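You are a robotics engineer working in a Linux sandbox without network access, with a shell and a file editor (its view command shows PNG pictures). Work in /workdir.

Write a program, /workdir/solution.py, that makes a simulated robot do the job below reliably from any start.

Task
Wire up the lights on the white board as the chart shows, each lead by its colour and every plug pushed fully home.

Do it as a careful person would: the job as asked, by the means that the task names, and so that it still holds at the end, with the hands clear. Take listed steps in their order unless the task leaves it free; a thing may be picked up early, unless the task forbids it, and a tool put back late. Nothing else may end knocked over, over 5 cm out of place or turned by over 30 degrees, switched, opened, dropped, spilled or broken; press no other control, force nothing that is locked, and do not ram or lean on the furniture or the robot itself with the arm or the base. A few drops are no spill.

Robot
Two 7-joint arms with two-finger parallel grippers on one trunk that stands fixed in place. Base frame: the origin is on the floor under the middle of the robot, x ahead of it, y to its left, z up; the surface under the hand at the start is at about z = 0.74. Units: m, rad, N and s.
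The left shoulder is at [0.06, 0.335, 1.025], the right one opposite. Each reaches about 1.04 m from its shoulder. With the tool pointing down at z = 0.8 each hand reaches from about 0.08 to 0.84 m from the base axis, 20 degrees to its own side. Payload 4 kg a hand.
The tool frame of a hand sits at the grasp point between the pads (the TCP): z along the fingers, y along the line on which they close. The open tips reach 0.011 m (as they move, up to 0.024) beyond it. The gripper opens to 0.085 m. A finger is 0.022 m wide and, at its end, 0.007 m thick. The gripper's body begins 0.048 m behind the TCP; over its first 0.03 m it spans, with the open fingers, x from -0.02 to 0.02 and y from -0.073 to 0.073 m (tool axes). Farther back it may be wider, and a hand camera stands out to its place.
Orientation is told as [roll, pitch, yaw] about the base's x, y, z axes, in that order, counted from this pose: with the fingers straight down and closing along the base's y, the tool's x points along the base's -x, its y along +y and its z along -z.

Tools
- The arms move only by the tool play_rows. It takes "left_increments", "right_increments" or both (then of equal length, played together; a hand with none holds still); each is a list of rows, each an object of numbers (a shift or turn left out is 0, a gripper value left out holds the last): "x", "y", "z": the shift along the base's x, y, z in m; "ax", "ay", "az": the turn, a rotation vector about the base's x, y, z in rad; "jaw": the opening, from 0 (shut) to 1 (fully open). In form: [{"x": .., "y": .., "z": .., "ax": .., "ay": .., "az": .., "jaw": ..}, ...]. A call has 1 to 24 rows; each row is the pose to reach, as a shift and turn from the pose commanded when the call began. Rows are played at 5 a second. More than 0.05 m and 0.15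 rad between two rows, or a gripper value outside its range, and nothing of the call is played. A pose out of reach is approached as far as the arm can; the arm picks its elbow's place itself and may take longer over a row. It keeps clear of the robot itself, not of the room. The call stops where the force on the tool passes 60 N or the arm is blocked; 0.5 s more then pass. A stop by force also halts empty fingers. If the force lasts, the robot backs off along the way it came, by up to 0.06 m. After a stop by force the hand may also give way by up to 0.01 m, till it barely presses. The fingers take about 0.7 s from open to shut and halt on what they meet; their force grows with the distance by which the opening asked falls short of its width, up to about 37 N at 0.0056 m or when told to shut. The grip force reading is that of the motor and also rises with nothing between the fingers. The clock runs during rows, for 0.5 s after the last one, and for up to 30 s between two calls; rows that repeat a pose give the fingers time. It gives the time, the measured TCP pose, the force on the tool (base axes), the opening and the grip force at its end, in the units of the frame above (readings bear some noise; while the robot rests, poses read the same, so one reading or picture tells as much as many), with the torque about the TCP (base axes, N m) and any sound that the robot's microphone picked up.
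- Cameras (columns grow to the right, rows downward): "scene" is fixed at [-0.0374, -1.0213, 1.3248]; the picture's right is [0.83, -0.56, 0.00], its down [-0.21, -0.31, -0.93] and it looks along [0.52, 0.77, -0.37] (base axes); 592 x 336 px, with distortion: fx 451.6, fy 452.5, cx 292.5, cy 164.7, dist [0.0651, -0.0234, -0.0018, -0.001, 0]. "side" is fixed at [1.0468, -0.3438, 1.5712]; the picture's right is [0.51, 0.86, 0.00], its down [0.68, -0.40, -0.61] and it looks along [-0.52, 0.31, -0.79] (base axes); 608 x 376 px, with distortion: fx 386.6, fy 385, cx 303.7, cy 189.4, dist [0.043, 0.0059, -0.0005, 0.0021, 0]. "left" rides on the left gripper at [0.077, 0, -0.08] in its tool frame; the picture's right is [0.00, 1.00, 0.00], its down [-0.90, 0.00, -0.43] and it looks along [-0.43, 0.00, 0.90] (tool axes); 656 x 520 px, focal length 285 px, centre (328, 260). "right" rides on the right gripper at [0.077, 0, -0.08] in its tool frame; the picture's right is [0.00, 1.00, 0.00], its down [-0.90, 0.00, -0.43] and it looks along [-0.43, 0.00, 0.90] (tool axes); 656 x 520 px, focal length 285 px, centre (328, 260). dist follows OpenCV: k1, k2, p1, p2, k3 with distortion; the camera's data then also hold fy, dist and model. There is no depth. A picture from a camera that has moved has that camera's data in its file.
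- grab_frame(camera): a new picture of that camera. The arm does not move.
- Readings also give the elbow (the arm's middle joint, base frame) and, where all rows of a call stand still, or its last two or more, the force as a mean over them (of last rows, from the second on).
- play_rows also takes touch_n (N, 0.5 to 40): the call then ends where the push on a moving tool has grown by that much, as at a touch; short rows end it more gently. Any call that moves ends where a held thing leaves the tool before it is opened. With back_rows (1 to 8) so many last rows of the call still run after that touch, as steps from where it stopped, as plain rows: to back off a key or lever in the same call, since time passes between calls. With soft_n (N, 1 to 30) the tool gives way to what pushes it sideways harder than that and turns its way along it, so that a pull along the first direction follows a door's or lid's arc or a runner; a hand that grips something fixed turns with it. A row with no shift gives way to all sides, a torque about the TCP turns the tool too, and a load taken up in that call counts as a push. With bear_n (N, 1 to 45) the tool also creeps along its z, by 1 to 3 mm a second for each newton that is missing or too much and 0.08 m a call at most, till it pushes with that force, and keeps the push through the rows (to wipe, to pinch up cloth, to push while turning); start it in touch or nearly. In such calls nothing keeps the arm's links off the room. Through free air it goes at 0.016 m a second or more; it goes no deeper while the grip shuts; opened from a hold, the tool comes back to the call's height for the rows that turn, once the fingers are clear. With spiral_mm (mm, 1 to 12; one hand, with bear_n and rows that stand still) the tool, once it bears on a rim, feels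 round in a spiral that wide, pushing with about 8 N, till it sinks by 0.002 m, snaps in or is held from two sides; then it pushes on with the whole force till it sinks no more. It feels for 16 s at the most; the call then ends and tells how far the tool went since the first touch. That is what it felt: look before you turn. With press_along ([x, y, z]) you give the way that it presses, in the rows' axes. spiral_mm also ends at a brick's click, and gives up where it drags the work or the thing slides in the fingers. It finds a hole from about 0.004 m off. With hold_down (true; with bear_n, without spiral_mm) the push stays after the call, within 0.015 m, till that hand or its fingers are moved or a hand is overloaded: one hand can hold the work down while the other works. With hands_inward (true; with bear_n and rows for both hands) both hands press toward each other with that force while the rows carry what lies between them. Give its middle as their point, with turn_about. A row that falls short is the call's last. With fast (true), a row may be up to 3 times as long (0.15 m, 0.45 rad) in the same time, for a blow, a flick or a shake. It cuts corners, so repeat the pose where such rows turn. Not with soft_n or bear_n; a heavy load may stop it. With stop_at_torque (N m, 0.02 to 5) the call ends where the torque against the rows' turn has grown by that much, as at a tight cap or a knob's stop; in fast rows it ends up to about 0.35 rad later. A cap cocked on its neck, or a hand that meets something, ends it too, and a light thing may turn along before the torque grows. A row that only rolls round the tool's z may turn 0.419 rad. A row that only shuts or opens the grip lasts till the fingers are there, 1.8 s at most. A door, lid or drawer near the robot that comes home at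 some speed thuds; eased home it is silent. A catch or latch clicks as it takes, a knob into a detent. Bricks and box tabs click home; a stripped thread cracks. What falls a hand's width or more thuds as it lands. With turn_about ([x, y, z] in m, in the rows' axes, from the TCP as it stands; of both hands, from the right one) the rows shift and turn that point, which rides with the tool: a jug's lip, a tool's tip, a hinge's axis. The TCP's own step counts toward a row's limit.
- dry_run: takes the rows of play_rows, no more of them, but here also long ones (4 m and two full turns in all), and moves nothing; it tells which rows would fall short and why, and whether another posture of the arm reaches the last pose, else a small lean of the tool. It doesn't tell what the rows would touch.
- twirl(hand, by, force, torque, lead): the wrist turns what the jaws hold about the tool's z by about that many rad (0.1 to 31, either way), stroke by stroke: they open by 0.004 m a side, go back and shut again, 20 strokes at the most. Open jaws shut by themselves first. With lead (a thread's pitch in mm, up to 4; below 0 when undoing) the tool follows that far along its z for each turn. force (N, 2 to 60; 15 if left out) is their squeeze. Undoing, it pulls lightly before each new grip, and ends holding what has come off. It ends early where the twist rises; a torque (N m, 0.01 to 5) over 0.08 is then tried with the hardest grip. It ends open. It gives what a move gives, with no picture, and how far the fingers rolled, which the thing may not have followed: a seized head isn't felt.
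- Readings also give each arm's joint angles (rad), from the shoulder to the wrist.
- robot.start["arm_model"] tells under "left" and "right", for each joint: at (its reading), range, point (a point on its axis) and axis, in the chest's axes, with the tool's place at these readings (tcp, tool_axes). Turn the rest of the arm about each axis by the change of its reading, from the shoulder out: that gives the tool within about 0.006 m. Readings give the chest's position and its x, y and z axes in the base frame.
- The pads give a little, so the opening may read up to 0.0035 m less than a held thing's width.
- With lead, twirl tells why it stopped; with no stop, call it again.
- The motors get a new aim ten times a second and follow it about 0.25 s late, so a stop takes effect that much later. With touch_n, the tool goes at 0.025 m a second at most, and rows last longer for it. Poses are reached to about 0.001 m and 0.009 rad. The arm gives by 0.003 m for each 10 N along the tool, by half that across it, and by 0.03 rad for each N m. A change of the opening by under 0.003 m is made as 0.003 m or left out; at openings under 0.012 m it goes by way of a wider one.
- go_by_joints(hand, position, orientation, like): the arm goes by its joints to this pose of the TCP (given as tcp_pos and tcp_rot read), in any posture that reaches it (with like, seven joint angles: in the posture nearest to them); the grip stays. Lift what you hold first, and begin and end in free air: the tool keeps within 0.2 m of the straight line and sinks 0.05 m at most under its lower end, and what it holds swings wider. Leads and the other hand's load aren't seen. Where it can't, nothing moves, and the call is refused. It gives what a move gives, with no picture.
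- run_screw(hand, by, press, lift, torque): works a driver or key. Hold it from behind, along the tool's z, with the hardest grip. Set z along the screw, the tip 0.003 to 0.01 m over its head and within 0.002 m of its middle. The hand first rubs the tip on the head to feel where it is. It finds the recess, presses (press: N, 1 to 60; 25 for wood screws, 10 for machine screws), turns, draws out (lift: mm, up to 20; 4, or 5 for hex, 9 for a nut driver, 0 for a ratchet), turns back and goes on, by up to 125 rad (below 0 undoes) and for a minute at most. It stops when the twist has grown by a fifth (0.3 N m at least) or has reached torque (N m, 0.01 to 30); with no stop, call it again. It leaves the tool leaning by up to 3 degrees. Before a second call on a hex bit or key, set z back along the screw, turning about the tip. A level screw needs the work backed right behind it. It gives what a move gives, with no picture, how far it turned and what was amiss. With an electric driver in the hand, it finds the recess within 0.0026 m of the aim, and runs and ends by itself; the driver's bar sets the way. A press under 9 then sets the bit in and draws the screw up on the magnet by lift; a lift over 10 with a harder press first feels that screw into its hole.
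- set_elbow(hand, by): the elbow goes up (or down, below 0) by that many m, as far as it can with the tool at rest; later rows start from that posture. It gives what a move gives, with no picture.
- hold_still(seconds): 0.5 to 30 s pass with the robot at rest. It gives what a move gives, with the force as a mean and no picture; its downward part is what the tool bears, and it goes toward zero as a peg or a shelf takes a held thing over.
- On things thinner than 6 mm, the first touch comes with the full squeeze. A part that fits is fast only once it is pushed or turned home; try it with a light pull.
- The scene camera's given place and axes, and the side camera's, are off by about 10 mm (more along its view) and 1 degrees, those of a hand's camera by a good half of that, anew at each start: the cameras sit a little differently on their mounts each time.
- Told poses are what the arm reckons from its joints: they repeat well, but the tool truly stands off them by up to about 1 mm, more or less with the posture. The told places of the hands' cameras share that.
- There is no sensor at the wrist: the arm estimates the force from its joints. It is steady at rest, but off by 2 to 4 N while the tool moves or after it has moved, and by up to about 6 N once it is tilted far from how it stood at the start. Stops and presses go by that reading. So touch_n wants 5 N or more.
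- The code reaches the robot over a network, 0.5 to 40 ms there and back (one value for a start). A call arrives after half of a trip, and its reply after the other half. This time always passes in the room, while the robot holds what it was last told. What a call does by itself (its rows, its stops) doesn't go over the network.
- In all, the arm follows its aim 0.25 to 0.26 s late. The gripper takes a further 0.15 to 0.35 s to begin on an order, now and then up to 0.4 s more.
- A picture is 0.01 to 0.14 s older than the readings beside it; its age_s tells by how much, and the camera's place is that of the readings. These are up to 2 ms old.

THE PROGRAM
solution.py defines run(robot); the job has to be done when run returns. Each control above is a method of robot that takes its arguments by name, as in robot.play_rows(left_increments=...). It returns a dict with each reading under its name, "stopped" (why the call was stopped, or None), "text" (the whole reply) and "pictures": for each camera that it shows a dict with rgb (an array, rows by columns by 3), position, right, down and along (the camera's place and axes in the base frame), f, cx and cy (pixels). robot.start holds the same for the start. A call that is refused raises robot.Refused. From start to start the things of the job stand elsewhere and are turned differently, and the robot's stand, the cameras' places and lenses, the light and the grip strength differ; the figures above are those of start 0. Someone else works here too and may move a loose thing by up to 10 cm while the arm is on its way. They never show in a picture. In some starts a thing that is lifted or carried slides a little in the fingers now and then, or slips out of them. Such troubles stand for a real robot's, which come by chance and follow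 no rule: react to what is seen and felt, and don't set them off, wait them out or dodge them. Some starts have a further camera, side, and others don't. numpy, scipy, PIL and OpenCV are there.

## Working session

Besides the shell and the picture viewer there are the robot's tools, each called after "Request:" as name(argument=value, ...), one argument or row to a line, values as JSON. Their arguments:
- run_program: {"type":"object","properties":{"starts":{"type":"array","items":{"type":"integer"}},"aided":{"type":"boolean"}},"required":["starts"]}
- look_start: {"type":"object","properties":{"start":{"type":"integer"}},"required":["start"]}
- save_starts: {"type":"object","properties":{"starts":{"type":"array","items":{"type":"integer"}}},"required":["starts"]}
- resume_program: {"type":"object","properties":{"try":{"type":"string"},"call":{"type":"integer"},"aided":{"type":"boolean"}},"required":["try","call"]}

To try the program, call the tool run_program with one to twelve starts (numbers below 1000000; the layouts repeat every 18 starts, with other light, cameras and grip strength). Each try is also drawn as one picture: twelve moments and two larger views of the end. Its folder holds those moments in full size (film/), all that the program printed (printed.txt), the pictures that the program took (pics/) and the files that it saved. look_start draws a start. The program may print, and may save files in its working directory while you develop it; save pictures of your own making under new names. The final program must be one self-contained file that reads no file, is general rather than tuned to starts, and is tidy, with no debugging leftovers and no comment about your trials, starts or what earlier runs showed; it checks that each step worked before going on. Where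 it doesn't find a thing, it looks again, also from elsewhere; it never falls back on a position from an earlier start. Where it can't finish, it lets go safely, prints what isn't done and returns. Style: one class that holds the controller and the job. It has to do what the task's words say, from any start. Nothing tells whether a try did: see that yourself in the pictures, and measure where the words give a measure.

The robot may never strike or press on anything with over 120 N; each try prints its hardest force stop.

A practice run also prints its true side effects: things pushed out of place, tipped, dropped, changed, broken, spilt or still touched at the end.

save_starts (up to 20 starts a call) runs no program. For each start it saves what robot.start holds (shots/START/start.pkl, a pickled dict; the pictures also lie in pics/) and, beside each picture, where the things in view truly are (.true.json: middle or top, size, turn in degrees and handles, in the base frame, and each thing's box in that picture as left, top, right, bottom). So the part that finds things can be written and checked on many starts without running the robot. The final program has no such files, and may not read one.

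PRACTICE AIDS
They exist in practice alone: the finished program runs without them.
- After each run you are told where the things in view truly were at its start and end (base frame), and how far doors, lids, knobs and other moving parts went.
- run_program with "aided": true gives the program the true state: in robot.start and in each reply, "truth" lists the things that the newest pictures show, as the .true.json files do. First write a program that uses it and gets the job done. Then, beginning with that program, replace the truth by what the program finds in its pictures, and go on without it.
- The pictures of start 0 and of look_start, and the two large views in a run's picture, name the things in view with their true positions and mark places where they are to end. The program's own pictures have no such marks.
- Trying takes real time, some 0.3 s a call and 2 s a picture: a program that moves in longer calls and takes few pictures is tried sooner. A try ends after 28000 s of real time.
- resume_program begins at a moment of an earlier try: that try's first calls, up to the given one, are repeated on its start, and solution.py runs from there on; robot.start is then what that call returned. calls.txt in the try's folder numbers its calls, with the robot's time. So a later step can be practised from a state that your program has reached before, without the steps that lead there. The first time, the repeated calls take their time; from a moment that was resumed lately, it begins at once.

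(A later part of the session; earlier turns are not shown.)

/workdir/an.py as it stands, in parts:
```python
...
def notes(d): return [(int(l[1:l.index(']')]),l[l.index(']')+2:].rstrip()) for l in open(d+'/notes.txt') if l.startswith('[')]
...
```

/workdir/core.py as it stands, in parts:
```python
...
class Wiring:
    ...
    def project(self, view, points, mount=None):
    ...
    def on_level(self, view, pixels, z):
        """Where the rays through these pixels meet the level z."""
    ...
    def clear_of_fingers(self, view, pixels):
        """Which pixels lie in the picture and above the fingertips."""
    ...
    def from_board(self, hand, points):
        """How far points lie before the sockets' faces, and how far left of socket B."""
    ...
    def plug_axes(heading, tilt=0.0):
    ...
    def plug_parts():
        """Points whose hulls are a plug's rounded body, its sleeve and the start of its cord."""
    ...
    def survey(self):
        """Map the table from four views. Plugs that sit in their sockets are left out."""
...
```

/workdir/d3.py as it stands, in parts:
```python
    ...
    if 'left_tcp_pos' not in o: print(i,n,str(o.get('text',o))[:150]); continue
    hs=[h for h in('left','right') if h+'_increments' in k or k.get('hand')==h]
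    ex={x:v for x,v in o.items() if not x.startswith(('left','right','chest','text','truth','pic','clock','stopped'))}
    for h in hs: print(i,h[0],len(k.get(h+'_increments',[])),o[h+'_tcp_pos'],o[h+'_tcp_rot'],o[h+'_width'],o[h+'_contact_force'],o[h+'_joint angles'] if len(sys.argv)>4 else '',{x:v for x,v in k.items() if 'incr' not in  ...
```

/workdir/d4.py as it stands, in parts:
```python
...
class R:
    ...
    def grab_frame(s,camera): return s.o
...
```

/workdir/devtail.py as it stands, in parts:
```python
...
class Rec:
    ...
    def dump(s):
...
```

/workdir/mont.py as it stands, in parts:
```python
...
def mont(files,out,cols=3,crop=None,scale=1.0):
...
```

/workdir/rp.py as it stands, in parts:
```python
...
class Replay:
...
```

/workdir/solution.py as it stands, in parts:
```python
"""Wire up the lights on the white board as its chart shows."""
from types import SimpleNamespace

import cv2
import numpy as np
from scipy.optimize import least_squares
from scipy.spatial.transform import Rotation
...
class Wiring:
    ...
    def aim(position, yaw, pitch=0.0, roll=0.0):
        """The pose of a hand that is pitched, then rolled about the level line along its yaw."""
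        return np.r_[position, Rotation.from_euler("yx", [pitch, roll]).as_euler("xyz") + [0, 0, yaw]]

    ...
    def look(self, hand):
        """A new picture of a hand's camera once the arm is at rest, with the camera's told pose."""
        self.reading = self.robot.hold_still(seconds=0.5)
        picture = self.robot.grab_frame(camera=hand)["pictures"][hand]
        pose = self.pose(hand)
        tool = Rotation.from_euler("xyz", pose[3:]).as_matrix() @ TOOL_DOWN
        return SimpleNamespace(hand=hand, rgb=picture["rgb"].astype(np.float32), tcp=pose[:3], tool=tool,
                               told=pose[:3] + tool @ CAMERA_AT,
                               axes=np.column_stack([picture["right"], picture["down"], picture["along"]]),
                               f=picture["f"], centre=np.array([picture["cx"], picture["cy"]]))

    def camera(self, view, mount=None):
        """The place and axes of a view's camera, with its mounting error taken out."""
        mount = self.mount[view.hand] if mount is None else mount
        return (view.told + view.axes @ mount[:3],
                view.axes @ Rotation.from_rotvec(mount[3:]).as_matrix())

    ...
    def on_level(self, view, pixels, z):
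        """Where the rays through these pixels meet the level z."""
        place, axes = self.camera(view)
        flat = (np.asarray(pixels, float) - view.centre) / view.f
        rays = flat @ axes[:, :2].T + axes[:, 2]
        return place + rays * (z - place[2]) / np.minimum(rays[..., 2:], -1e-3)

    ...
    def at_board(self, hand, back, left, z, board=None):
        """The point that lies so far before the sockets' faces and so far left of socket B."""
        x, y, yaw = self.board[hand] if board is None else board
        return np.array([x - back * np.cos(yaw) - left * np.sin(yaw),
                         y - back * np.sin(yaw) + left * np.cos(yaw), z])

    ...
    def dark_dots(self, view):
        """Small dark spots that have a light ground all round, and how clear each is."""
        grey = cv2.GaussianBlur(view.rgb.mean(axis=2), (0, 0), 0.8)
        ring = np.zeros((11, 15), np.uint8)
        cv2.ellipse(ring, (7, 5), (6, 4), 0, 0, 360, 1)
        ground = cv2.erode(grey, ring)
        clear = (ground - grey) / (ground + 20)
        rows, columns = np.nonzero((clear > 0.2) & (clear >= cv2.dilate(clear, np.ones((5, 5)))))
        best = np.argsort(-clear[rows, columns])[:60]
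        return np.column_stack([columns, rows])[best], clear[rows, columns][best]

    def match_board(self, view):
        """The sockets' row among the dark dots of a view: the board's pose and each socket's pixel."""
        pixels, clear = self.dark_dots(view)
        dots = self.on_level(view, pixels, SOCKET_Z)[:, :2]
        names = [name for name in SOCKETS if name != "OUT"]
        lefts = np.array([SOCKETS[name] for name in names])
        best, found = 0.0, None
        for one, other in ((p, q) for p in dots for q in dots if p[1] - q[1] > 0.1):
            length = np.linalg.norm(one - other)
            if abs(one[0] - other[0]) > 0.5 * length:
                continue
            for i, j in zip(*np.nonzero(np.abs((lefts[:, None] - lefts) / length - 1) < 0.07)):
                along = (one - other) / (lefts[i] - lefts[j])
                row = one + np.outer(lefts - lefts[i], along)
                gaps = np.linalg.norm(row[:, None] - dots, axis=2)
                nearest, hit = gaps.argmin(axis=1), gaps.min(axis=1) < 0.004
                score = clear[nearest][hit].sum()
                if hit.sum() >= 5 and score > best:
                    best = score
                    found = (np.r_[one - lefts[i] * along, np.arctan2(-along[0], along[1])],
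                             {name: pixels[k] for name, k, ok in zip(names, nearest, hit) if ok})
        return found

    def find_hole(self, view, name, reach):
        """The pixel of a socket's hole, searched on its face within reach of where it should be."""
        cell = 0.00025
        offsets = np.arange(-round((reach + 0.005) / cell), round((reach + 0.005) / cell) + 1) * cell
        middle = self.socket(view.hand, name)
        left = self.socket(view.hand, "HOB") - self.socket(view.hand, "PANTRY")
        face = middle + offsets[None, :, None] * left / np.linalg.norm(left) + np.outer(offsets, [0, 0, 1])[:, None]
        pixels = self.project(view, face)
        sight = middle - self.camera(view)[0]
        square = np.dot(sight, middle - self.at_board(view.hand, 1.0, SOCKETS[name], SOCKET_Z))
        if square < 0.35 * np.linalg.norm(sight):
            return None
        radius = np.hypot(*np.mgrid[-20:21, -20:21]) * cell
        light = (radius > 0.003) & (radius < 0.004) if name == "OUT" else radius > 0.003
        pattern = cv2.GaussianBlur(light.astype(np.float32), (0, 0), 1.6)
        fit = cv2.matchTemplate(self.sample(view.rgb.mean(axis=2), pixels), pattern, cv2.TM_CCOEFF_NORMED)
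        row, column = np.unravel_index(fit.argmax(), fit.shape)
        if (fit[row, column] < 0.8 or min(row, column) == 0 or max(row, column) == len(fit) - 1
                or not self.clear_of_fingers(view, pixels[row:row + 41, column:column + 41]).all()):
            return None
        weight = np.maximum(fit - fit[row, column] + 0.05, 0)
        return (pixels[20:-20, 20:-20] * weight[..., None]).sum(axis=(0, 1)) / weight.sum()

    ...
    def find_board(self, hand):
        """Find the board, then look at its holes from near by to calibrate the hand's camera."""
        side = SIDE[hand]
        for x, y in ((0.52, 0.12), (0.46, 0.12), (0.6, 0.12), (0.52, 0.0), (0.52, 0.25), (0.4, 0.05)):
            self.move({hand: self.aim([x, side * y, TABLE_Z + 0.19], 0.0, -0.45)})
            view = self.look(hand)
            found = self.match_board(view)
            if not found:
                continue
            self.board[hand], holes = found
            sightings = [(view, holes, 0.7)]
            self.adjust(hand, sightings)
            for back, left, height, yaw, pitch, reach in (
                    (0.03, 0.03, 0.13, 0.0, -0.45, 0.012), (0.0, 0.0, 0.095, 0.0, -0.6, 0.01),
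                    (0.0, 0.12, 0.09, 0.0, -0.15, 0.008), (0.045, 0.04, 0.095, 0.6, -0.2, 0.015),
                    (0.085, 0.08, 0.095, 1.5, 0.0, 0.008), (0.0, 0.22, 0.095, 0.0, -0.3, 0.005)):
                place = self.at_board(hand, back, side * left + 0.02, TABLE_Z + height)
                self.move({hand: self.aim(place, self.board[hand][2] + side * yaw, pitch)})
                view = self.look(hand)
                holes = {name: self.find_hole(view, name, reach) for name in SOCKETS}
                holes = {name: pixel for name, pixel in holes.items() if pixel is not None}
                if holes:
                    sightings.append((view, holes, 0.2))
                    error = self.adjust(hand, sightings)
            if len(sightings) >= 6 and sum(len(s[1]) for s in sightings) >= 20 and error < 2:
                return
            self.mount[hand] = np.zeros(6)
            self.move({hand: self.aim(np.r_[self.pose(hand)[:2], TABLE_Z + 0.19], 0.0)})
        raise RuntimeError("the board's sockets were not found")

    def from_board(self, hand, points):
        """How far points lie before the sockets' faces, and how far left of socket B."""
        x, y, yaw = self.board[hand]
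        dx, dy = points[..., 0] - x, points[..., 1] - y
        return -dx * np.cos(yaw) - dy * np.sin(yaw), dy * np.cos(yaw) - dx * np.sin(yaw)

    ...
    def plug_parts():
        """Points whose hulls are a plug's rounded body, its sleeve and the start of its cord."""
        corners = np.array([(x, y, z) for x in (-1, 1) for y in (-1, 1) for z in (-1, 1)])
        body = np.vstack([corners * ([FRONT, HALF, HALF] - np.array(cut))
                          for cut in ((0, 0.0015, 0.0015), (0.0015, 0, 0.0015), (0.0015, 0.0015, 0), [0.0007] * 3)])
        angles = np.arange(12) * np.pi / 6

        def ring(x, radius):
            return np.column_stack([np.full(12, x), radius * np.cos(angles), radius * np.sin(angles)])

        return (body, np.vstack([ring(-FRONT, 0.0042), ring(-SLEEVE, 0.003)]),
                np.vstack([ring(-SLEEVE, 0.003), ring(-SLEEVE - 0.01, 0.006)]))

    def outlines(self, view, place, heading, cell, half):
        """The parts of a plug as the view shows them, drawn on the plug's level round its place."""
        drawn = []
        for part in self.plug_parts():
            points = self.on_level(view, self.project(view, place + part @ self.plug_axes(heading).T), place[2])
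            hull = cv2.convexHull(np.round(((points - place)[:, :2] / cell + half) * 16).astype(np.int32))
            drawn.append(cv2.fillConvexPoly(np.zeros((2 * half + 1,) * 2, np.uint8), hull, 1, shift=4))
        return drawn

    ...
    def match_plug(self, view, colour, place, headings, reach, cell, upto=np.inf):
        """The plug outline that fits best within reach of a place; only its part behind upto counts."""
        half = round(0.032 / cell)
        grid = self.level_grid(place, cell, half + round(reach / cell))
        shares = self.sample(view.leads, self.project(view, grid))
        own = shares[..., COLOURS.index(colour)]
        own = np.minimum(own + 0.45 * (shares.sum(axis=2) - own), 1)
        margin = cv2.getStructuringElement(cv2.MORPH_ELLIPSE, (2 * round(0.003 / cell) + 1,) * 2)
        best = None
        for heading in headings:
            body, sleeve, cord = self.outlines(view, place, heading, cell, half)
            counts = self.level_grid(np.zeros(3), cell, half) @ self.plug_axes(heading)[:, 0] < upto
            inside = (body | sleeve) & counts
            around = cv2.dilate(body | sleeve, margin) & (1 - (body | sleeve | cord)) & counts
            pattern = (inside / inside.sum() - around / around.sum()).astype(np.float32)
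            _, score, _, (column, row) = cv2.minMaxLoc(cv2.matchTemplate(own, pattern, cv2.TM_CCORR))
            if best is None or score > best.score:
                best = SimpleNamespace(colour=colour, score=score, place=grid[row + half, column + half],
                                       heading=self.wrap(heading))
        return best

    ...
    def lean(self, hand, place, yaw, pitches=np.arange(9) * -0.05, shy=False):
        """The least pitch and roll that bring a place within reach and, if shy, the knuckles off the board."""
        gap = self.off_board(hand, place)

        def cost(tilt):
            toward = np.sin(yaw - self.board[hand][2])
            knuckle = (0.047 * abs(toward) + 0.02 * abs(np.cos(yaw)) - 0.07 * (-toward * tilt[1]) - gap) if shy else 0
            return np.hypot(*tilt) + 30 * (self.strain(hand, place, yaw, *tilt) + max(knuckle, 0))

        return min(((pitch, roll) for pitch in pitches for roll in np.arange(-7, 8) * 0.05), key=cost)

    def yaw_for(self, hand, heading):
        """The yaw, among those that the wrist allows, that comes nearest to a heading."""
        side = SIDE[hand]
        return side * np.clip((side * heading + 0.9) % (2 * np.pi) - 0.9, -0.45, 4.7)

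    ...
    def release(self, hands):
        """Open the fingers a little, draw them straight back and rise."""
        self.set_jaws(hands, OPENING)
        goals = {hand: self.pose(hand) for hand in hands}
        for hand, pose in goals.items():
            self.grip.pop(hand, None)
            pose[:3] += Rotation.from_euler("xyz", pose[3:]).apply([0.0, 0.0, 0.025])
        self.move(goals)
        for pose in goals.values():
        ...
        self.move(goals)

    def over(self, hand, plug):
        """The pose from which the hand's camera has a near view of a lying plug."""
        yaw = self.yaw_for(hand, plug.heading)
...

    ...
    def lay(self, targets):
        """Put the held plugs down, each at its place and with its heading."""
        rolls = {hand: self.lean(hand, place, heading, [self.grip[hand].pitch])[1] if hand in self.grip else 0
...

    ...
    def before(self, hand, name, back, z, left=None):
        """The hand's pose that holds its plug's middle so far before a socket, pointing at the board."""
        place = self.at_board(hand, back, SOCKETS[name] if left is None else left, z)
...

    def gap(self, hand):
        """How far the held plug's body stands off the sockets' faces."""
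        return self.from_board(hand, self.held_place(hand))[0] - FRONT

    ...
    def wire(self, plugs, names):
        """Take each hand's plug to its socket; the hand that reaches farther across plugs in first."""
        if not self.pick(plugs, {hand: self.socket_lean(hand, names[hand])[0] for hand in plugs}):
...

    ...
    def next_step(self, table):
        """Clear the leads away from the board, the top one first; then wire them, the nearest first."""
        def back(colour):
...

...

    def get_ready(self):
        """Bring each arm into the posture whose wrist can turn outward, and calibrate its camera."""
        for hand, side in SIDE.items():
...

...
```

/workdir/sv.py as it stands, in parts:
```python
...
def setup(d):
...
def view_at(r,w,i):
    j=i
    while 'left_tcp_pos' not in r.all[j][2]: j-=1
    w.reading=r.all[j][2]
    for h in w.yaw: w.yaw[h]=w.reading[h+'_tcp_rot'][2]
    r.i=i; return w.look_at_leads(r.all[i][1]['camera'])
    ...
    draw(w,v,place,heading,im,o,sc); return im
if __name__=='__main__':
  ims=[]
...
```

```bash
cd /workdir && (dmesg 2>/dev/null | tail -5 | cut -c1-200); grep -A8 '^\[181\]' runs/011_start1008/notes.txt | cut -c1-120; python d3.py runs/011_start1008 181 207 | cut -c1-150 | grep -v hold_still; grep -B3 -A2 '^\[219\]' runs/011_start1012/notes.txt | cut -c1-120;  python d3.py runs/011_start1012 211 224 | cut -c1-150
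```

```text
[181] near right black 0.63 [ 0.6614 -0.3724  0.746 ] -1.57 [0.     0.0006 0.    ]
[185] grip right black [ 0.0025 -0.     -0.0301] 0.0 0.35000000000000003 0.005 0.0
[191] near right black 0.6 [ 0.6626 -0.3722  0.746 ] -1.57 [0.0012 0.0002 0.    ]
[195] grip right black [ 0.0038  0.     -0.0305] 0.0 0.35000000000000003 0.005 0.0
[201] near right black 0.63 [ 0.6622 -0.3722  0.746 ] -1.54 [-0.0004  0.      0.    ]
[205] grip right black [ 0.0031 -0.     -0.026 ] 0.0 0.35000000000000003 0.0015 0.0127
[230] SURVEY {'black': 1, 'blue': 1, 'red': 1, 'yellow': 1} {'black': [0.72, 0.55], 'blue': [0.89, 0.88], 'red': [0.88, 
[233] near left black 0.88 [0.4286 0.247  0.746 ] 1.34 [ 0.     -0.0002  0.    ]
[237] grip left black [ 0.0031  0.     -0.0199] -0.0 0.0 0.0015 0.012
181 r 3 [0.6399, -0.369, 0.8064] [0.342, 0.0, -1.569] 0.0208 [2.5, 1.8, -1.7]     196.8
182 r 1 [0.6463, -0.3695, 0.7879] [0.353, -0.004, -1.569] 0.0208 [0.7, 1.5, -1.6]     197.7
183 r 7 [0.6514, -0.37, 0.7739] [0.349, 0.005, -1.574] 0.0208 [1.1, 1.3, -1.9]  {'touch_n': 8}   199.6
184 r 2 [0.6514, -0.37, 0.7744] [0.349, 0.005, -1.574] 0.0 [0.8, 1.2, -0.9]     200.9
185 r 2 [0.651, -0.3695, 0.7737] [0.349, 0.005, -1.574] 0.0208 [2.0, 0.7, -0.8]     202.4
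186 r 1 [0.6421, -0.3697, 0.798] [0.351, 0.005, -1.574] 0.0208 [1.2, 1.5, -1.0]     203.1
187 r 2 [0.643, -0.3701, 0.8545] [0.349, 0.005, -1.574] 0.0208 [0.2, 0.4, -2.1]     204.1
188 r 3 [0.6615, -0.3916, 0.8455] [0.002, 0.0, -1.572] 0.0208 [1.3, -0.3, -1.0]     205.2
190 pic right
191 r 3 [0.6408, -0.3692, 0.8057] [0.347, -0.002, -1.571] 0.0208 [0.6, 0.5, -1.9]     207.7
192 r 1 [0.6477, -0.3695, 0.7885] [0.352, 0.005, -1.571] 0.0208 [1.5, 0.7, -1.5]     208.7
193 r 7 [0.6521, -0.3684, 0.7736] [0.347, -0.002, -1.571] 0.0208 [1.8, -0.2, -2.7]  {'touch_n': 8}   210.6
194 r 2 [0.6519, -0.3684, 0.7746] [0.347, 0.0, -1.571] 0.0 [1.8, 1.0, 0.4]     212.1
195 r 2 [0.6522, -0.3683, 0.7739] [0.347, 0.0, -1.571] 0.0208 [0.9, 0.5, -0.6]     213.6
196 r 1 [0.6437, -0.3692, 0.7965] [0.349, -0.002, -1.571] 0.0208 [2.2, 0.4, -1.9]     214.3
197 r 2 [0.6433, -0.3678, 0.8555] [0.349, 0.0, -1.571] 0.0208 [1.3, 1.2, -2.6]     215.2
198 r 3 [0.6631, -0.3925, 0.8446] [0.0, 0.0, -1.569] 0.0208 [0.9, 0.8, -0.5]     216.5
200 pic right
201 r 3 [0.641, -0.3699, 0.8038] [0.347, 0.0, -1.536] 0.0208 [0.8, 0.1, -1.0]     218.8
202 r 1 [0.6482, -0.3693, 0.7835] [0.345, 0.002, -1.534] 0.0208 [0.9, -0.5, -0.8]     219.7
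203 r 6 [0.6532, -0.3698, 0.7705] [0.358, 0.003, -1.534] 0.0208 [0.7, 1.0, -0.7]  {'touch_n': 8}   221.6
204 r 2 [0.6533, -0.3695, 0.7705] [0.358, 0.003, -1.534] 0.0127 [0.7, 1.1, -0.8]     223.2
206 pic left
[210] SURVEY {'black': 1, 'blue': 1, 'red': 1, 'yellow': 1} {'black': [0.81, 0.84], 'blue': [0.87, 0.89], 'red': [0.84, 
[213] near left red 0.9 [0.4278 0.2451 0.746 ] 1.31 [0.    0.001 0.   ]
[217] grip left red [ 0.0031  0.     -0.0199] -0.0 0.0 0.0015 0.0122
[219] near right red 0.88 [ 0.4288 -0.2469  0.746 ] -1.34 [-0.003  0.003  0.   ]
[223] grip right red [ 0.0024 -0.     -0.0196] -0.0 0.0 0.0015 0.0122
[239] push right 0.005 11.1  
212 pic left
213 l 2 [0.4267, 0.2421, 0.8003] [-0.004, -0.005, 1.316] 0.0208 [-0.2, -0.5, 0.9]     238.5
214 l 1 [0.4263, 0.2426, 0.7809] [0.001, 0.002, 1.307] 0.0208 [-0.1, -1.0, 0.1]     239.6
215 l 7 [0.4274, 0.2421, 0.7658] [0.001, 0.002, 1.307] 0.0208 [-0.4, 0.2, 0.0]  {'touch_n': 8}   241.9
216 l 2 [0.4274, 0.2421, 0.7659] [0.0, 0.002, 1.307] 0.0122 [-0.4, 0.2, 0.0]     243.9
218 pic right
219 r 2 [0.4277, -0.2433, 0.8003] [0.002, -0.002, -1.344] 0.0211 [-0.7, 0.6, 1.2]     247.3
220 r 1 [0.4276, -0.2446, 0.7817] [0.0, 0.0, -1.345] 0.0211 [0.2, 1.5, 1.9]     248.4
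221 r 7 [0.4292, -0.2444, 0.7661] [0.002, -0.002, -1.345] 0.0211 [1.5, 0.7, 3.0]  {'touch_n': 8}   250.6
222 r 2 [0.429, -0.2444, 0.7656] [0.0, -0.002, -1.345] 0.0122 [1.1, 0.9, 3.3]     252.4
```

```bash
cd /workdir && python - <<'E'
from sv import *
import resource
def rss(): return resource.getrusage(resource.RUSAGE_SELF).ru_maxrss//1024
print('imports',rss())
d='runs/011_start1008'
r,w=setup(d); print('setup',rss())
t=w.survey(); print('survey',rss())
ims=[]
for i in (180,200):
    v=view_at(r,w,i); ims+= [bgr(v)[120:330,220:440], cv2.cvtColor((v.leads[120:330,220:440,0]*255).astype(np.uint8),cv2.COLOR_GRAY2BGR)]
for i in range(220,230):
    if r.all[i][0]=='grab_frame' and r.all[i][1]['camera']=='right': 
        v=view_at(r,w,i); p=w.project(v,[0.428,-0.246,0.746]).astype(int); y=max(p[1]-105,0);x=p[0]-110
        ims+= [bgr(v)[y:y+210,x:x+220], cv2.cvtColor((v.leads[y:y+210,x:x+220,0]*255).astype(np.uint8),cv2.COLOR_GRAY2BGR)]
mont(ims,'v/m.png',4,None,2)
E
grep -h SURVEY runs/01[01]*/notes.txt | grep -o "{'black': \[[^]]*\]" | grep -o "0\.[0-9]*" | sort | head -20 | tr '\n' ' '
```

```text
imports 89
setup 180
survey 354
0.55 0.61 0.62 0.62 0.63 0.63 0.64 0.64 0.64 0.65 0.65 0.67 0.67 0.67 0.67 0.68 0.68 0.69 0.72 0.72 Traceback (most recent call last):
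  File "<stdin>", line 10, in <module>
  File "/workdir/sv.py", line 10, in view_at
    r.i=i; return w.look_at_leads(r.all[i][1]['camera'])
                  ~~~~~~~~~~~~~~~^^^^^^^^^^^^^^^^^^^^^^^
  File "/workdir/core.py", line 262, in look_at_leads
    view = self.look(hand)
  File "/workdir/core.py", line 95, in look
    self.reading = self.robot.hold_still(seconds=0.5)
                   ~~~~~~~~~~~~~~~~~~~~~^^^^^^^^^^^^^
  File "/workdir/rp.py", line 22, in f
    if n!=name: raise EOFError('diverged at %d: %s vs %s'%(s.i,name,n))
                ^^^^^^^^^^^^^^^^^^^^^^^^^^^^^^^^^^^^^^^^^^^^^^^^^^^^^^^
EOFError: diverged at 180: hold_still vs grab_frame
```

View /workdir/v/m.png

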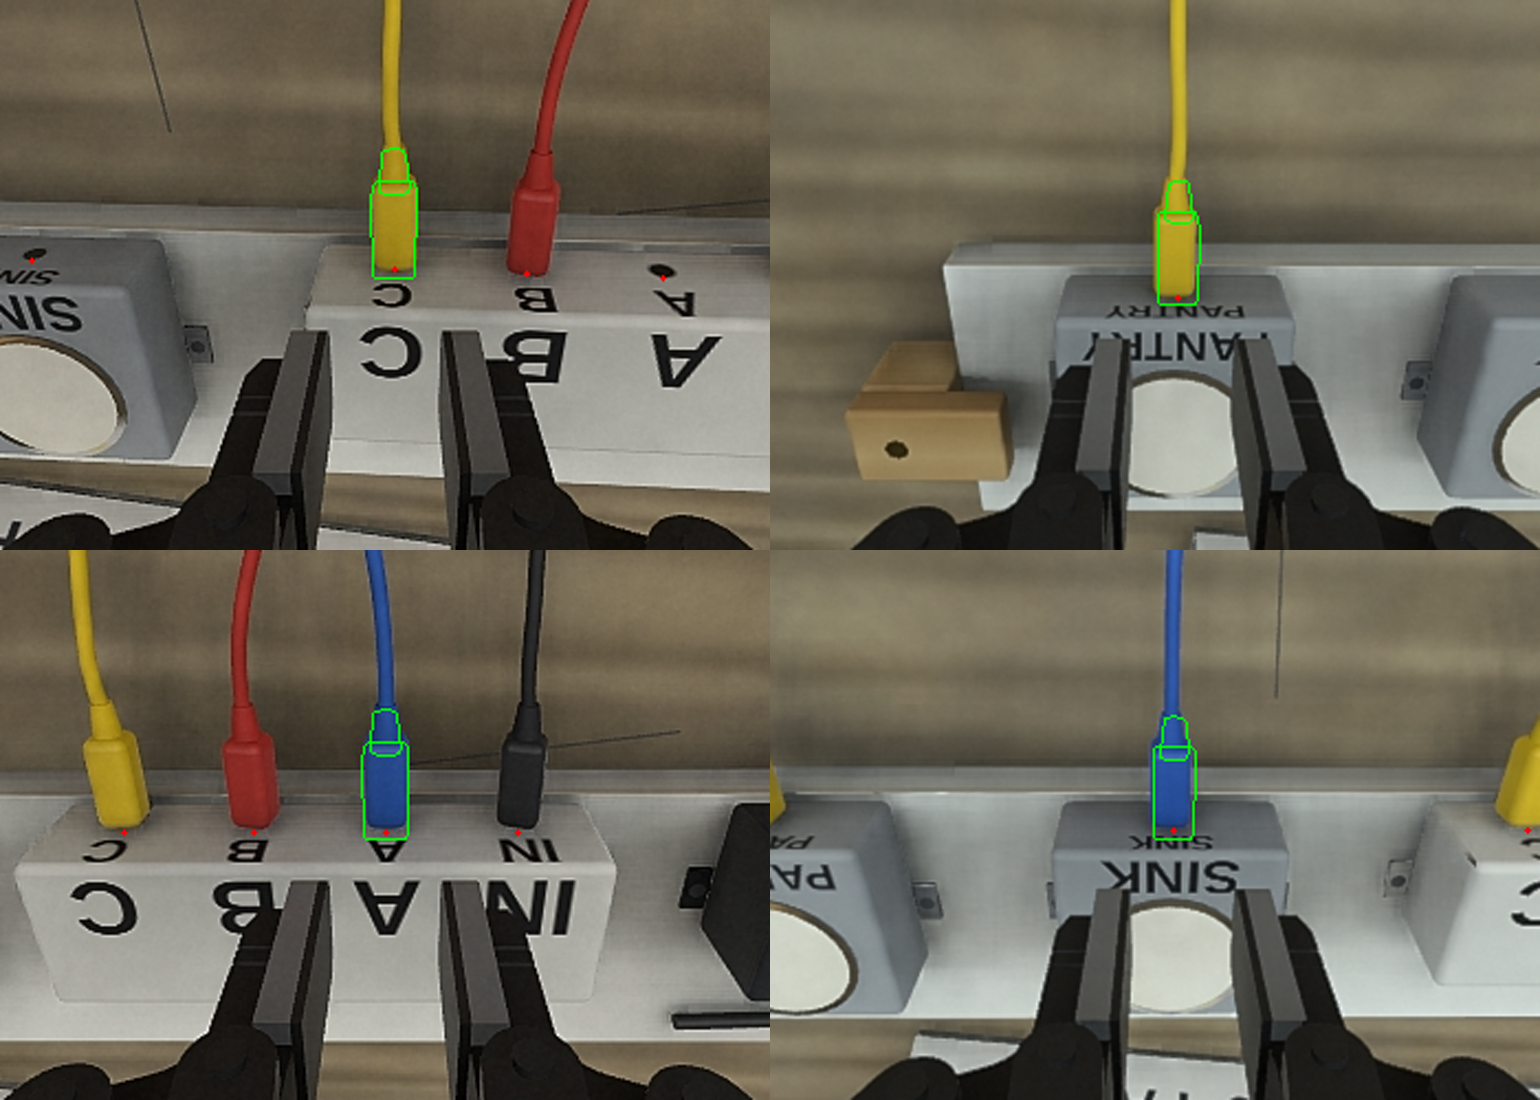

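```bash
cd /workdir && sed -i 's/    r.i=i; return w.look_at_leads/    r.i=i-1; return w.look_at_leads/' sv.py && python - <<'E'
from sv import *
d='runs/011_start1008'
r,w=setup(d)
ims=[]
for i in (180,200):
    v=view_at(r,w,i); ims+= [bgr(v)[120:330,220:440], cv2.cvtColor((v.leads[120:330,220:440,0]*255).astype(np.uint8),cv2.COLOR_GRAY2BGR)]
for i in range(220,230):
    if r.all[i][0]=='grab_frame' and r.all[i][1]['camera']=='right': 
        v=view_at(r,w,i); p=w.project(v,[0.428,-0.246,0.746]).astype(int); y=max(p[1]-105,0);x=p[0]-110
        ims+= [bgr(v)[y:y+210,x:x+220], cv2.cvtColor((v.leads[y:y+210,x:x+220,0]*255).astype(np.uint8),cv2.COLOR_GRAY2BGR)]
mont(ims,'v/m.png',4,None,2)
E
```

```text
(no output)
```

View /workdir/v/m.png

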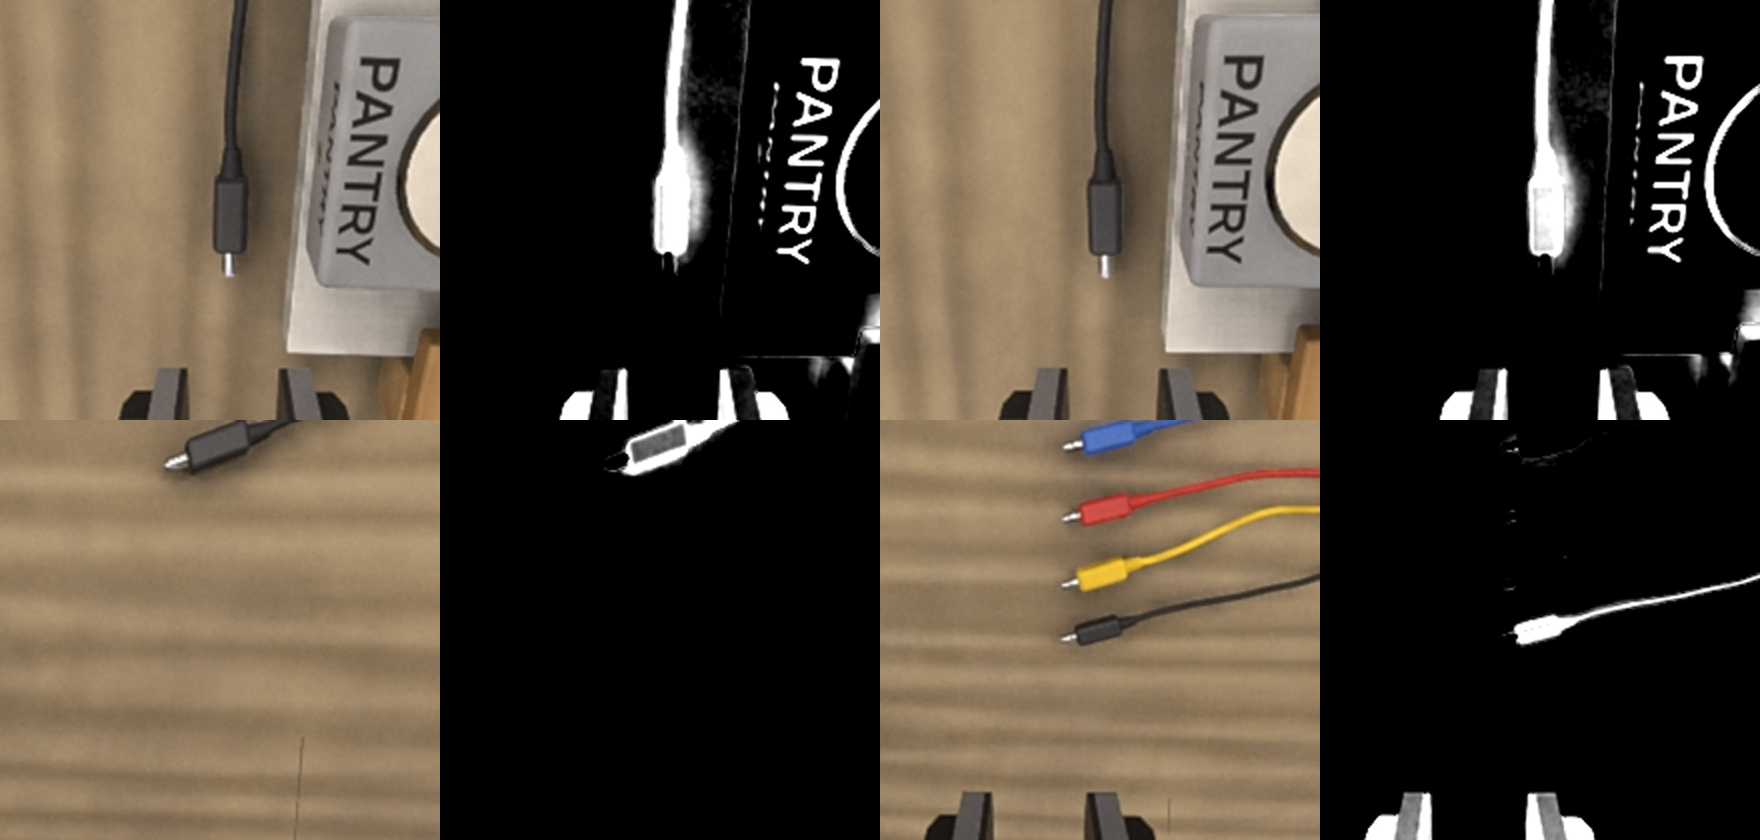

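```bash
cd /workdir && cat > bk.py <<'E'
from sv import *
import pickle
rows=[]
def feats(w,view):
    light = np.log(cv2.GaussianBlur(view.rgb, (0, 0), 0.7) + 8)
    grid = np.stack(np.meshgrid(np.arange(4, light.shape[1], 6), np.arange(4, light.shape[0], 6)), axis=-1)
    back, left = w.from_board(view.hand, w.on_level(view, grid, 0.74))
    table = grid[w.clear_of_fingers(view, grid) & (back > 0.015) & (back < 0.42) & (np.abs(left) < 0.6)]
    wood=np.median(light[table[:, 1], table[:, 0]], axis=0)
    return light-wood,wood
for n,d in enumerate(sorted(glob.glob('runs/01[01]_start*'))):
    if '1003' in d: continue
    r,w=setup(d)
    for i,t in notes(d):
        f=t.split()
        if f[0]=='near' and f[2]=='black':
            pl=np.array([float(x) for x in re.findall(r'[-\d.]+',t[t.index('['):t.index(']')])]); hd=float(t[t.index(']')+1:].split()[0])
            cand=[i-1]+[j for j in range(i-2,max(i-26,0),-1) if r.all[j][0]=='grab_frame' and r.all[j-1][2][f[1]+'_tcp_pos'][2]>0.95 and r.all[j][1]['camera']==f[1]]
            for j in cand:
                v=view_at(r,w,j); px=w.project(v,pl)
                if not (w.clear_of_fingers(v,px) and px[1]>25): continue
                L,wood=feats(w,v); m=np.zeros(L.shape[:2],np.uint8); c=m.copy()
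                P=[cv2.convexHull(np.round(w.project(v,pl+p@w.plug_axes(hd).T)).astype(np.int32)) for p in w.plug_parts()]
                cv2.fillConvexPoly(m,P[0],1); c=m.copy(); cv2.fillConvexPoly(c,P[1],1); cv2.fillConvexPoly(c,P[2],1)
                pin=w.project(v,pl+np.outer([0.01,0.024],w.plug_axes(hd)[:,0])).astype(int); cv2.line(c,tuple(pin[0].tolist()),tuple(pin[1].tolist()),1,6)
                ins=cv2.erode(m,np.ones((5,5)))>0; out=(cv2.dilate(m,np.ones((19,19)))>0)&(cv2.dilate(c,np.ones((7,7)))==0)&(cv2.dilate(v.leads[...,1:].max(2),np.ones((7,7)))<0.1)
                rows.append((d,j,j==i-1,L[ins],L[out],wood))
pickle.dump(rows,open('v/bk.pkl','wb')); print(len(rows))
im=np.full((700,900,3),255,np.uint8)
for d,j,near,a,b,wood in rows:
    for X,col in((b,(0,140,255)),(a,(0,0,0) if near else (255,0,0))):
        cold=X[:,2]-X[:,0]; dark=-X.mean(1)
        u=((cold+0.2)*1000).astype(int).clip(0,899); vv=(600-dark*400).astype(int).clip(0,699); im[vv,u]=col
for c in np.arange(-0.2,0.7,0.1): cv2.line(im,(int((c+0.2)*1000),0),(int((c+0.2)*1000),699),(200,200,200)); cv2.putText(im,'%.1f'%c,(int((c+0.2)*1000),690),0,0.5,(0,0,255))
for k in np.arange(0,1.5,0.2): cv2.line(im,(0,int(600-k*400)),(899,int(600-k*400)),(200,200,200)); cv2.putText(im,'%.1f'%k,(0,int(600-k*400)),0,0.5,(0,0,255))
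cv2.imwrite('v/m.png',im)
W=np.array([np.exp(x[5])-8 for x in rows]); print(W.min(0),W.max(0),np.percentile(np.log((W[:,0]+8)/(W[:,2]+8)),[0,10,50,90,100]))
E
python bk.py
```

```text
165
[96.2247 84.288  63.7501] [169.5091 150.6175 120.5921] [0.2704 0.3191 0.3662 0.4014 0.4355]
```

View /workdir/v/m.png

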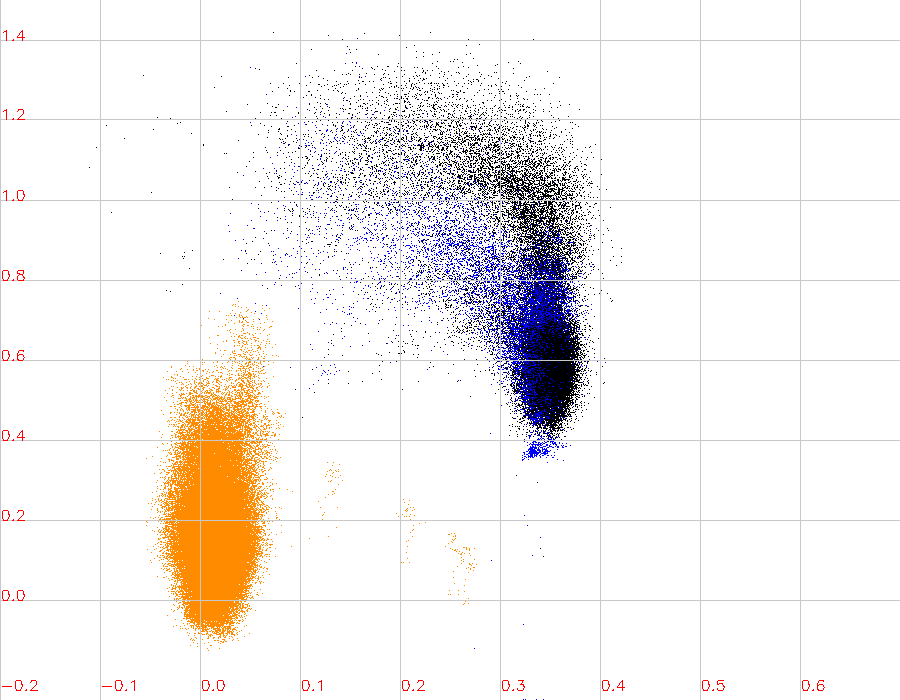

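```bash
cd /workdir && cp core.py core_v2.py && cat > core.py <<'E'
"""Wire up the lights on the white board as its chart shows.

Each hand's camera is calibrated on the sockets' holes. The leads are first laid out near the robot, the top
one first, so that no finished loop covers them. Then both hands carry each lead to its sockets and push its
plugs home. The table is mapped anew before every step, so whatever has moved or slipped is taken up again.
"""
from types import SimpleNamespace

import cv2
import numpy as np
from scipy.optimize import least_squares
from scipy.spatial.transform import Rotation

# The chart: each lead's left and right socket, as the robot sees them.
CHART = {"black": ("OUT", "IN"), "blue": ("A", "SINK"), "red": ("HOB", "B"), "yellow": ("C", "PANTRY")}
COLOURS = list(CHART)
COLOUR_OF = {name: colour for colour, names in CHART.items() for name in names}

# The board and its table. "Left" counts from socket B, "back" from the sockets' faces toward the robot.
SOCKETS = {"HOB": 0.319, "OUT": 0.179, "IN": 0.076, "A": 0.038, "B": 0.0, "C": -0.038,
           "SINK": -0.146, "PANTRY": -0.271}
BETWEEN_SOCKETS = (0.25, 0.128, -0.092, -0.208)
BOARD_ENDS, TABLE_ENDS, TABLE_BACKS = (-0.39, 0.44), (-0.59, 0.63), (-0.08, 0.42)
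TABLE_Z = 0.74
SOCKET_Z = TABLE_Z + 0.031
CARRY_Z = TABLE_Z + 0.075

# A plug, from the middle of its body: half its width, and where body, pin and sleeve end.
HALF, FRONT, PIN, SLEEVE = 0.006, 0.013, 0.0225, 0.023
LYING_Z = TABLE_Z + HALF
# How far apart a lead's plugs are laid, and how far back its loop reaches once it is plugged in.
SPAN, LOOP = 0.49, 0.25

# The robot: how far the tips lie beyond the TCP, the wrist behind a held plug, and the wrist's easy reach.
TIPS, WRIST, REACH = 0.024, 0.33, 0.705
JAW, OPENING = 0.085, 0.021
SIDE = {"left": 1, "right": -1}
SHOULDER = np.array([0.06, 0.335, 1.025])
POSTURE = [-0.3, 0.5, -0.9, 1.65, 0.45, 1.2, 2.0]
TOOL_DOWN = np.diag([-1.0, 1.0, -1.0])
CAMERA_AT = np.array([0.077, 0.0, -0.08])


class Wiring:
    def __init__(self, robot):
        self.robot = robot
        self.reading = robot.start
        self.yaw = {hand: robot.start[hand + "_tcp_rot"][2] for hand in SIDE}
        self.mount = {hand: np.zeros(6) for hand in SIDE}
        self.board = {}
        self.grip = {}
        self.parked = []
        self.seated = {}

    # ------------------------------------------------------------------ motion

    def keep(self, reading):
        """Keep a reading, and count each hand's yaw on past half a turn."""
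        self.reading = reading
        for hand in SIDE:
            self.yaw[hand] += self.wrap(reading[hand + "_tcp_rot"][2] - self.yaw[hand])
        return reading

    def play(self, rows, **options):
        return self.keep(self.robot.play_rows(**{hand + "_increments": r for hand, r in rows.items()}, **options))

    def pose(self, hand):
        """The measured pose as x, y, z, roll, pitch and yaw."""
        return np.r_[self.reading[hand + "_tcp_pos"], self.reading[hand + "_tcp_rot"][:2], self.yaw[hand]]

    @staticmethod
    def wrap(angle):
        return (angle + np.pi) % (2 * np.pi) - np.pi

    @staticmethod
    def turn(pose):
        return Rotation.from_euler("xyz", pose[3:])

    @staticmethod
    def aim(position, yaw, pitch=0.0, roll=0.0):
        """The pose of a hand that is pitched, then rolled about the level line along its yaw."""
        return np.r_[position, Rotation.from_euler("yx", [pitch, roll]).as_euler("xyz") + [0, 0, yaw]]

    def drawn_back(self, pose, distance):
        """A pose moved back along its fingers."""
        return pose + np.r_[self.turn(pose).apply([0.0, 0.0, distance]), 0, 0, 0]

    def move(self, goals, step=0.04, width=None, **options):
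        """Take the hands straight to their poses. Tells whether they went unstopped."""
        for _ in range(4):
            starts = {hand: self.pose(hand) for hand in goals}
            ways = {hand: goals[hand] - starts[hand] for hand in goals}
            count = int(np.ceil(max(max(np.linalg.norm(way[:3]) / step, np.linalg.norm(way[3:]) / 0.12, 1)
                                    for way in ways.values())))
            rows = {hand: [] for hand in goals}
            for hand, start in starts.items():
                for i in range(1, min(count, 22) + 1):
                    part = ways[hand] * i / count
                    turn = (self.turn(start + part) * self.turn(start).inv()).as_rotvec()
                    row = dict(zip(("x", "y", "z", "ax", "ay", "az"), map(float, np.r_[part[:3], turn])))
                    rows[hand].append(row if width is None else dict(row, jaw=width / JAW))
            if self.play(rows, **options)["stopped"]:
                return False
            if count <= 22:
                return True
        return False

    def shift(self, hand, way, count):
        """Move the hand's aim along a way, however far the hand lags behind it."""
        return self.play({hand: [dict(zip("xyz", map(float, way * (i + 1) / count))) for i in range(count)]})

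    def set_jaws(self, hands, width):
        self.play({hand: [{"jaw": width / JAW}] * 2 for hand in hands})

    def rise(self, hands):
        """Lift the hands over the height of the board and of all cords."""
        goals = {hand: self.pose(hand) for hand in hands if self.pose(hand)[2] < TABLE_Z + 0.11}
        for pose in goals.values():
            pose[2] = TABLE_Z + 0.115
        if goals:
            self.move(goals)

    def stand_back(self, hand):
        """Take an empty hand up and out to its own side."""
        self.rise([hand])
        side, (x, y) = SIDE[hand], self.pose(hand)[:2]
        self.move({hand: self.aim([np.clip(x, 0.4, 0.55), side * max(0.4, side * y), TABLE_Z + 0.2], side * 0.7)})

    def strain(self, hand, place, yaw, pitch=0.0, roll=0.0):
        """How far the wrist stands beyond its easy reach when the fingertips are at this place."""
        wrist = place + Rotation.from_euler("yxz", [pitch, roll, yaw]).apply([0.0, 0.0, WRIST])
        return max(np.linalg.norm(wrist - SHOULDER * [1, SIDE[hand], 1]) - REACH, 0.0)

    def lean(self, hand, place, yaw, pitch=None, shy=False):
        """The least pitch and roll that bring a place within reach and, if shy, the knuckles off the board."""
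        across = yaw - self.board[hand][2]
        overlap = 0.047 * abs(np.sin(across)) + 0.02 * abs(np.cos(across)) - self.off_board(hand, place)

        def cost(tilt):
            knuckle = max(overlap + 0.07 * np.sin(across) * tilt[1], 0.0) if shy else 0.0
            return np.hypot(*tilt) + 30 * (self.strain(hand, place, yaw, *tilt) + knuckle)

        pitches = np.arange(9) * -0.05 if pitch is None else [pitch]
        return min(((p, roll) for p in pitches for roll in np.arange(-7, 8) * 0.05), key=cost)

    @staticmethod
    def yaw_for(hand, heading):
        """The yaw, among those that the wrist allows, that comes nearest to a heading."""
        side = SIDE[hand]
        return side * np.clip((side * heading + 0.9) % (2 * np.pi) - 0.9, -0.45, 4.7)

    # ----------------------------------------------------------------- cameras

    def look(self, hand):
        """A new picture of a hand's camera once the arm is at rest, with the camera's told pose."""
        self.keep(self.robot.hold_still(seconds=0.5))
        picture = self.robot.grab_frame(camera=hand)["pictures"][hand]
        pose = self.pose(hand)
        tool = self.turn(pose).as_matrix() @ TOOL_DOWN
        return SimpleNamespace(hand=hand, rgb=picture["rgb"].astype(np.float32), tcp=pose[:3], tool=tool,
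                               told=pose[:3] + tool @ CAMERA_AT,
                               axes=np.column_stack([picture["right"], picture["down"], picture["along"]]),
                               f=picture["f"], centre=np.array([picture["cx"], picture["cy"]]))

    def camera(self, view, mount=None):
        """The place and axes of a view's camera, with its mounting error taken out."""
        mount = self.mount[view.hand] if mount is None else mount
        return view.told + view.axes @ mount[:3], view.axes @ Rotation.from_rotvec(mount[3:]).as_matrix()

    def project(self, view, points, mount=None):
        place, axes = self.camera(view, mount)
        seen = (np.asarray(points) - place) @ axes
        return view.centre + view.f * seen[..., :2] / np.maximum(seen[..., 2:], 1e-3)

    def on_level(self, view, pixels, z):
        """Where the rays through these pixels meet the level z."""
        place, axes = self.camera(view)
        flat = (np.asarray(pixels, float) - view.centre) / view.f
        rays = flat @ axes[:, :2].T + axes[:, 2]
        return place + rays * (z - place[2]) / np.minimum(rays[..., 2:], -1e-3)

    @staticmethod
    def sample(image, pixels):
        pixels = pixels.astype(np.float32)
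        return cv2.remap(image, pixels[..., 0], pixels[..., 1], cv2.INTER_LINEAR)

    def margin(self, view, pixels):
        """How many pixels lie between these and the picture's edge or the row of the fingertips."""
        tips = self.project(view, view.tcp + view.tool @ [0.014, 0.0, 0.026])[1]
        return np.minimum(pixels, np.array([view.rgb.shape[1] - 1, tips], np.float32) - pixels).min(axis=-1)

    # ------------------------------------------------------------------- board

    def at_board(self, hand, back, left, z, board=None):
        """The point that lies so far before the sockets' faces and so far left of socket B."""
        x, y, yaw = self.board[hand] if board is None else board
        return np.array([x - back * np.cos(yaw) - left * np.sin(yaw), y - back * np.sin(yaw) + left * np.cos(yaw), z])

    def from_board(self, hand, points):
        """How far points lie before the sockets' faces, and how far left of socket B."""
        x, y, yaw = self.board[hand]
        dx, dy = points[..., 0] - x, points[..., 1] - y
        return -dx * np.cos(yaw) - dy * np.sin(yaw), dy * np.cos(yaw) - dx * np.sin(yaw)

    def off_board(self, hand, point):
        """How far a point lies outside the board and its clamps."""
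        back, left = self.from_board(hand, point)
        return np.hypot(max(back, 0), max(BOARD_ENDS[0] - left, left - BOARD_ENDS[1], 0))

    def socket(self, hand, name, board=None):
        return self.at_board(hand, 0.0, SOCKETS[name], SOCKET_Z, board)

    @staticmethod
    def dark_dots(view):
        """Small dark spots that have a light ground all round, and how clear each is."""
        grey = cv2.GaussianBlur(view.rgb.mean(axis=2), (0, 0), 0.8)
        ring = np.zeros((11, 15), np.uint8)
        cv2.ellipse(ring, (7, 5), (6, 4), 0, 0, 360, 1)
        ground = cv2.erode(grey, ring)
        clear = (ground - grey) / (ground + 20)
        rows, columns = np.nonzero((clear > 0.2) & (clear >= cv2.dilate(clear, np.ones((5, 5)))))
        best = np.argsort(-clear[rows, columns])[:60]
        return np.column_stack([columns, rows])[best], clear[rows, columns][best]

    def match_board(self, view):
        """The sockets' row among the dark dots of a view: the board's pose and each socket's pixel."""
        pixels, clear = self.dark_dots(view)
        dots = self.on_level(view, pixels, SOCKET_Z)[:, :2]
        names = [name for name in SOCKETS if name != "OUT"]  # The driver's hole has a dark ground.
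        lefts = np.array([SOCKETS[name] for name in names])
        best, found = 0.0, None
        for one, other in ((p, q) for p in dots for q in dots if p[1] - q[1] > 0.1):
            length = np.linalg.norm(one - other)
            if abs(one[0] - other[0]) > 0.5 * length:
                continue
            for i, j in zip(*np.nonzero(np.abs((lefts[:, None] - lefts) / length - 1) < 0.07)):
                along = (one - other) / (lefts[i] - lefts[j])
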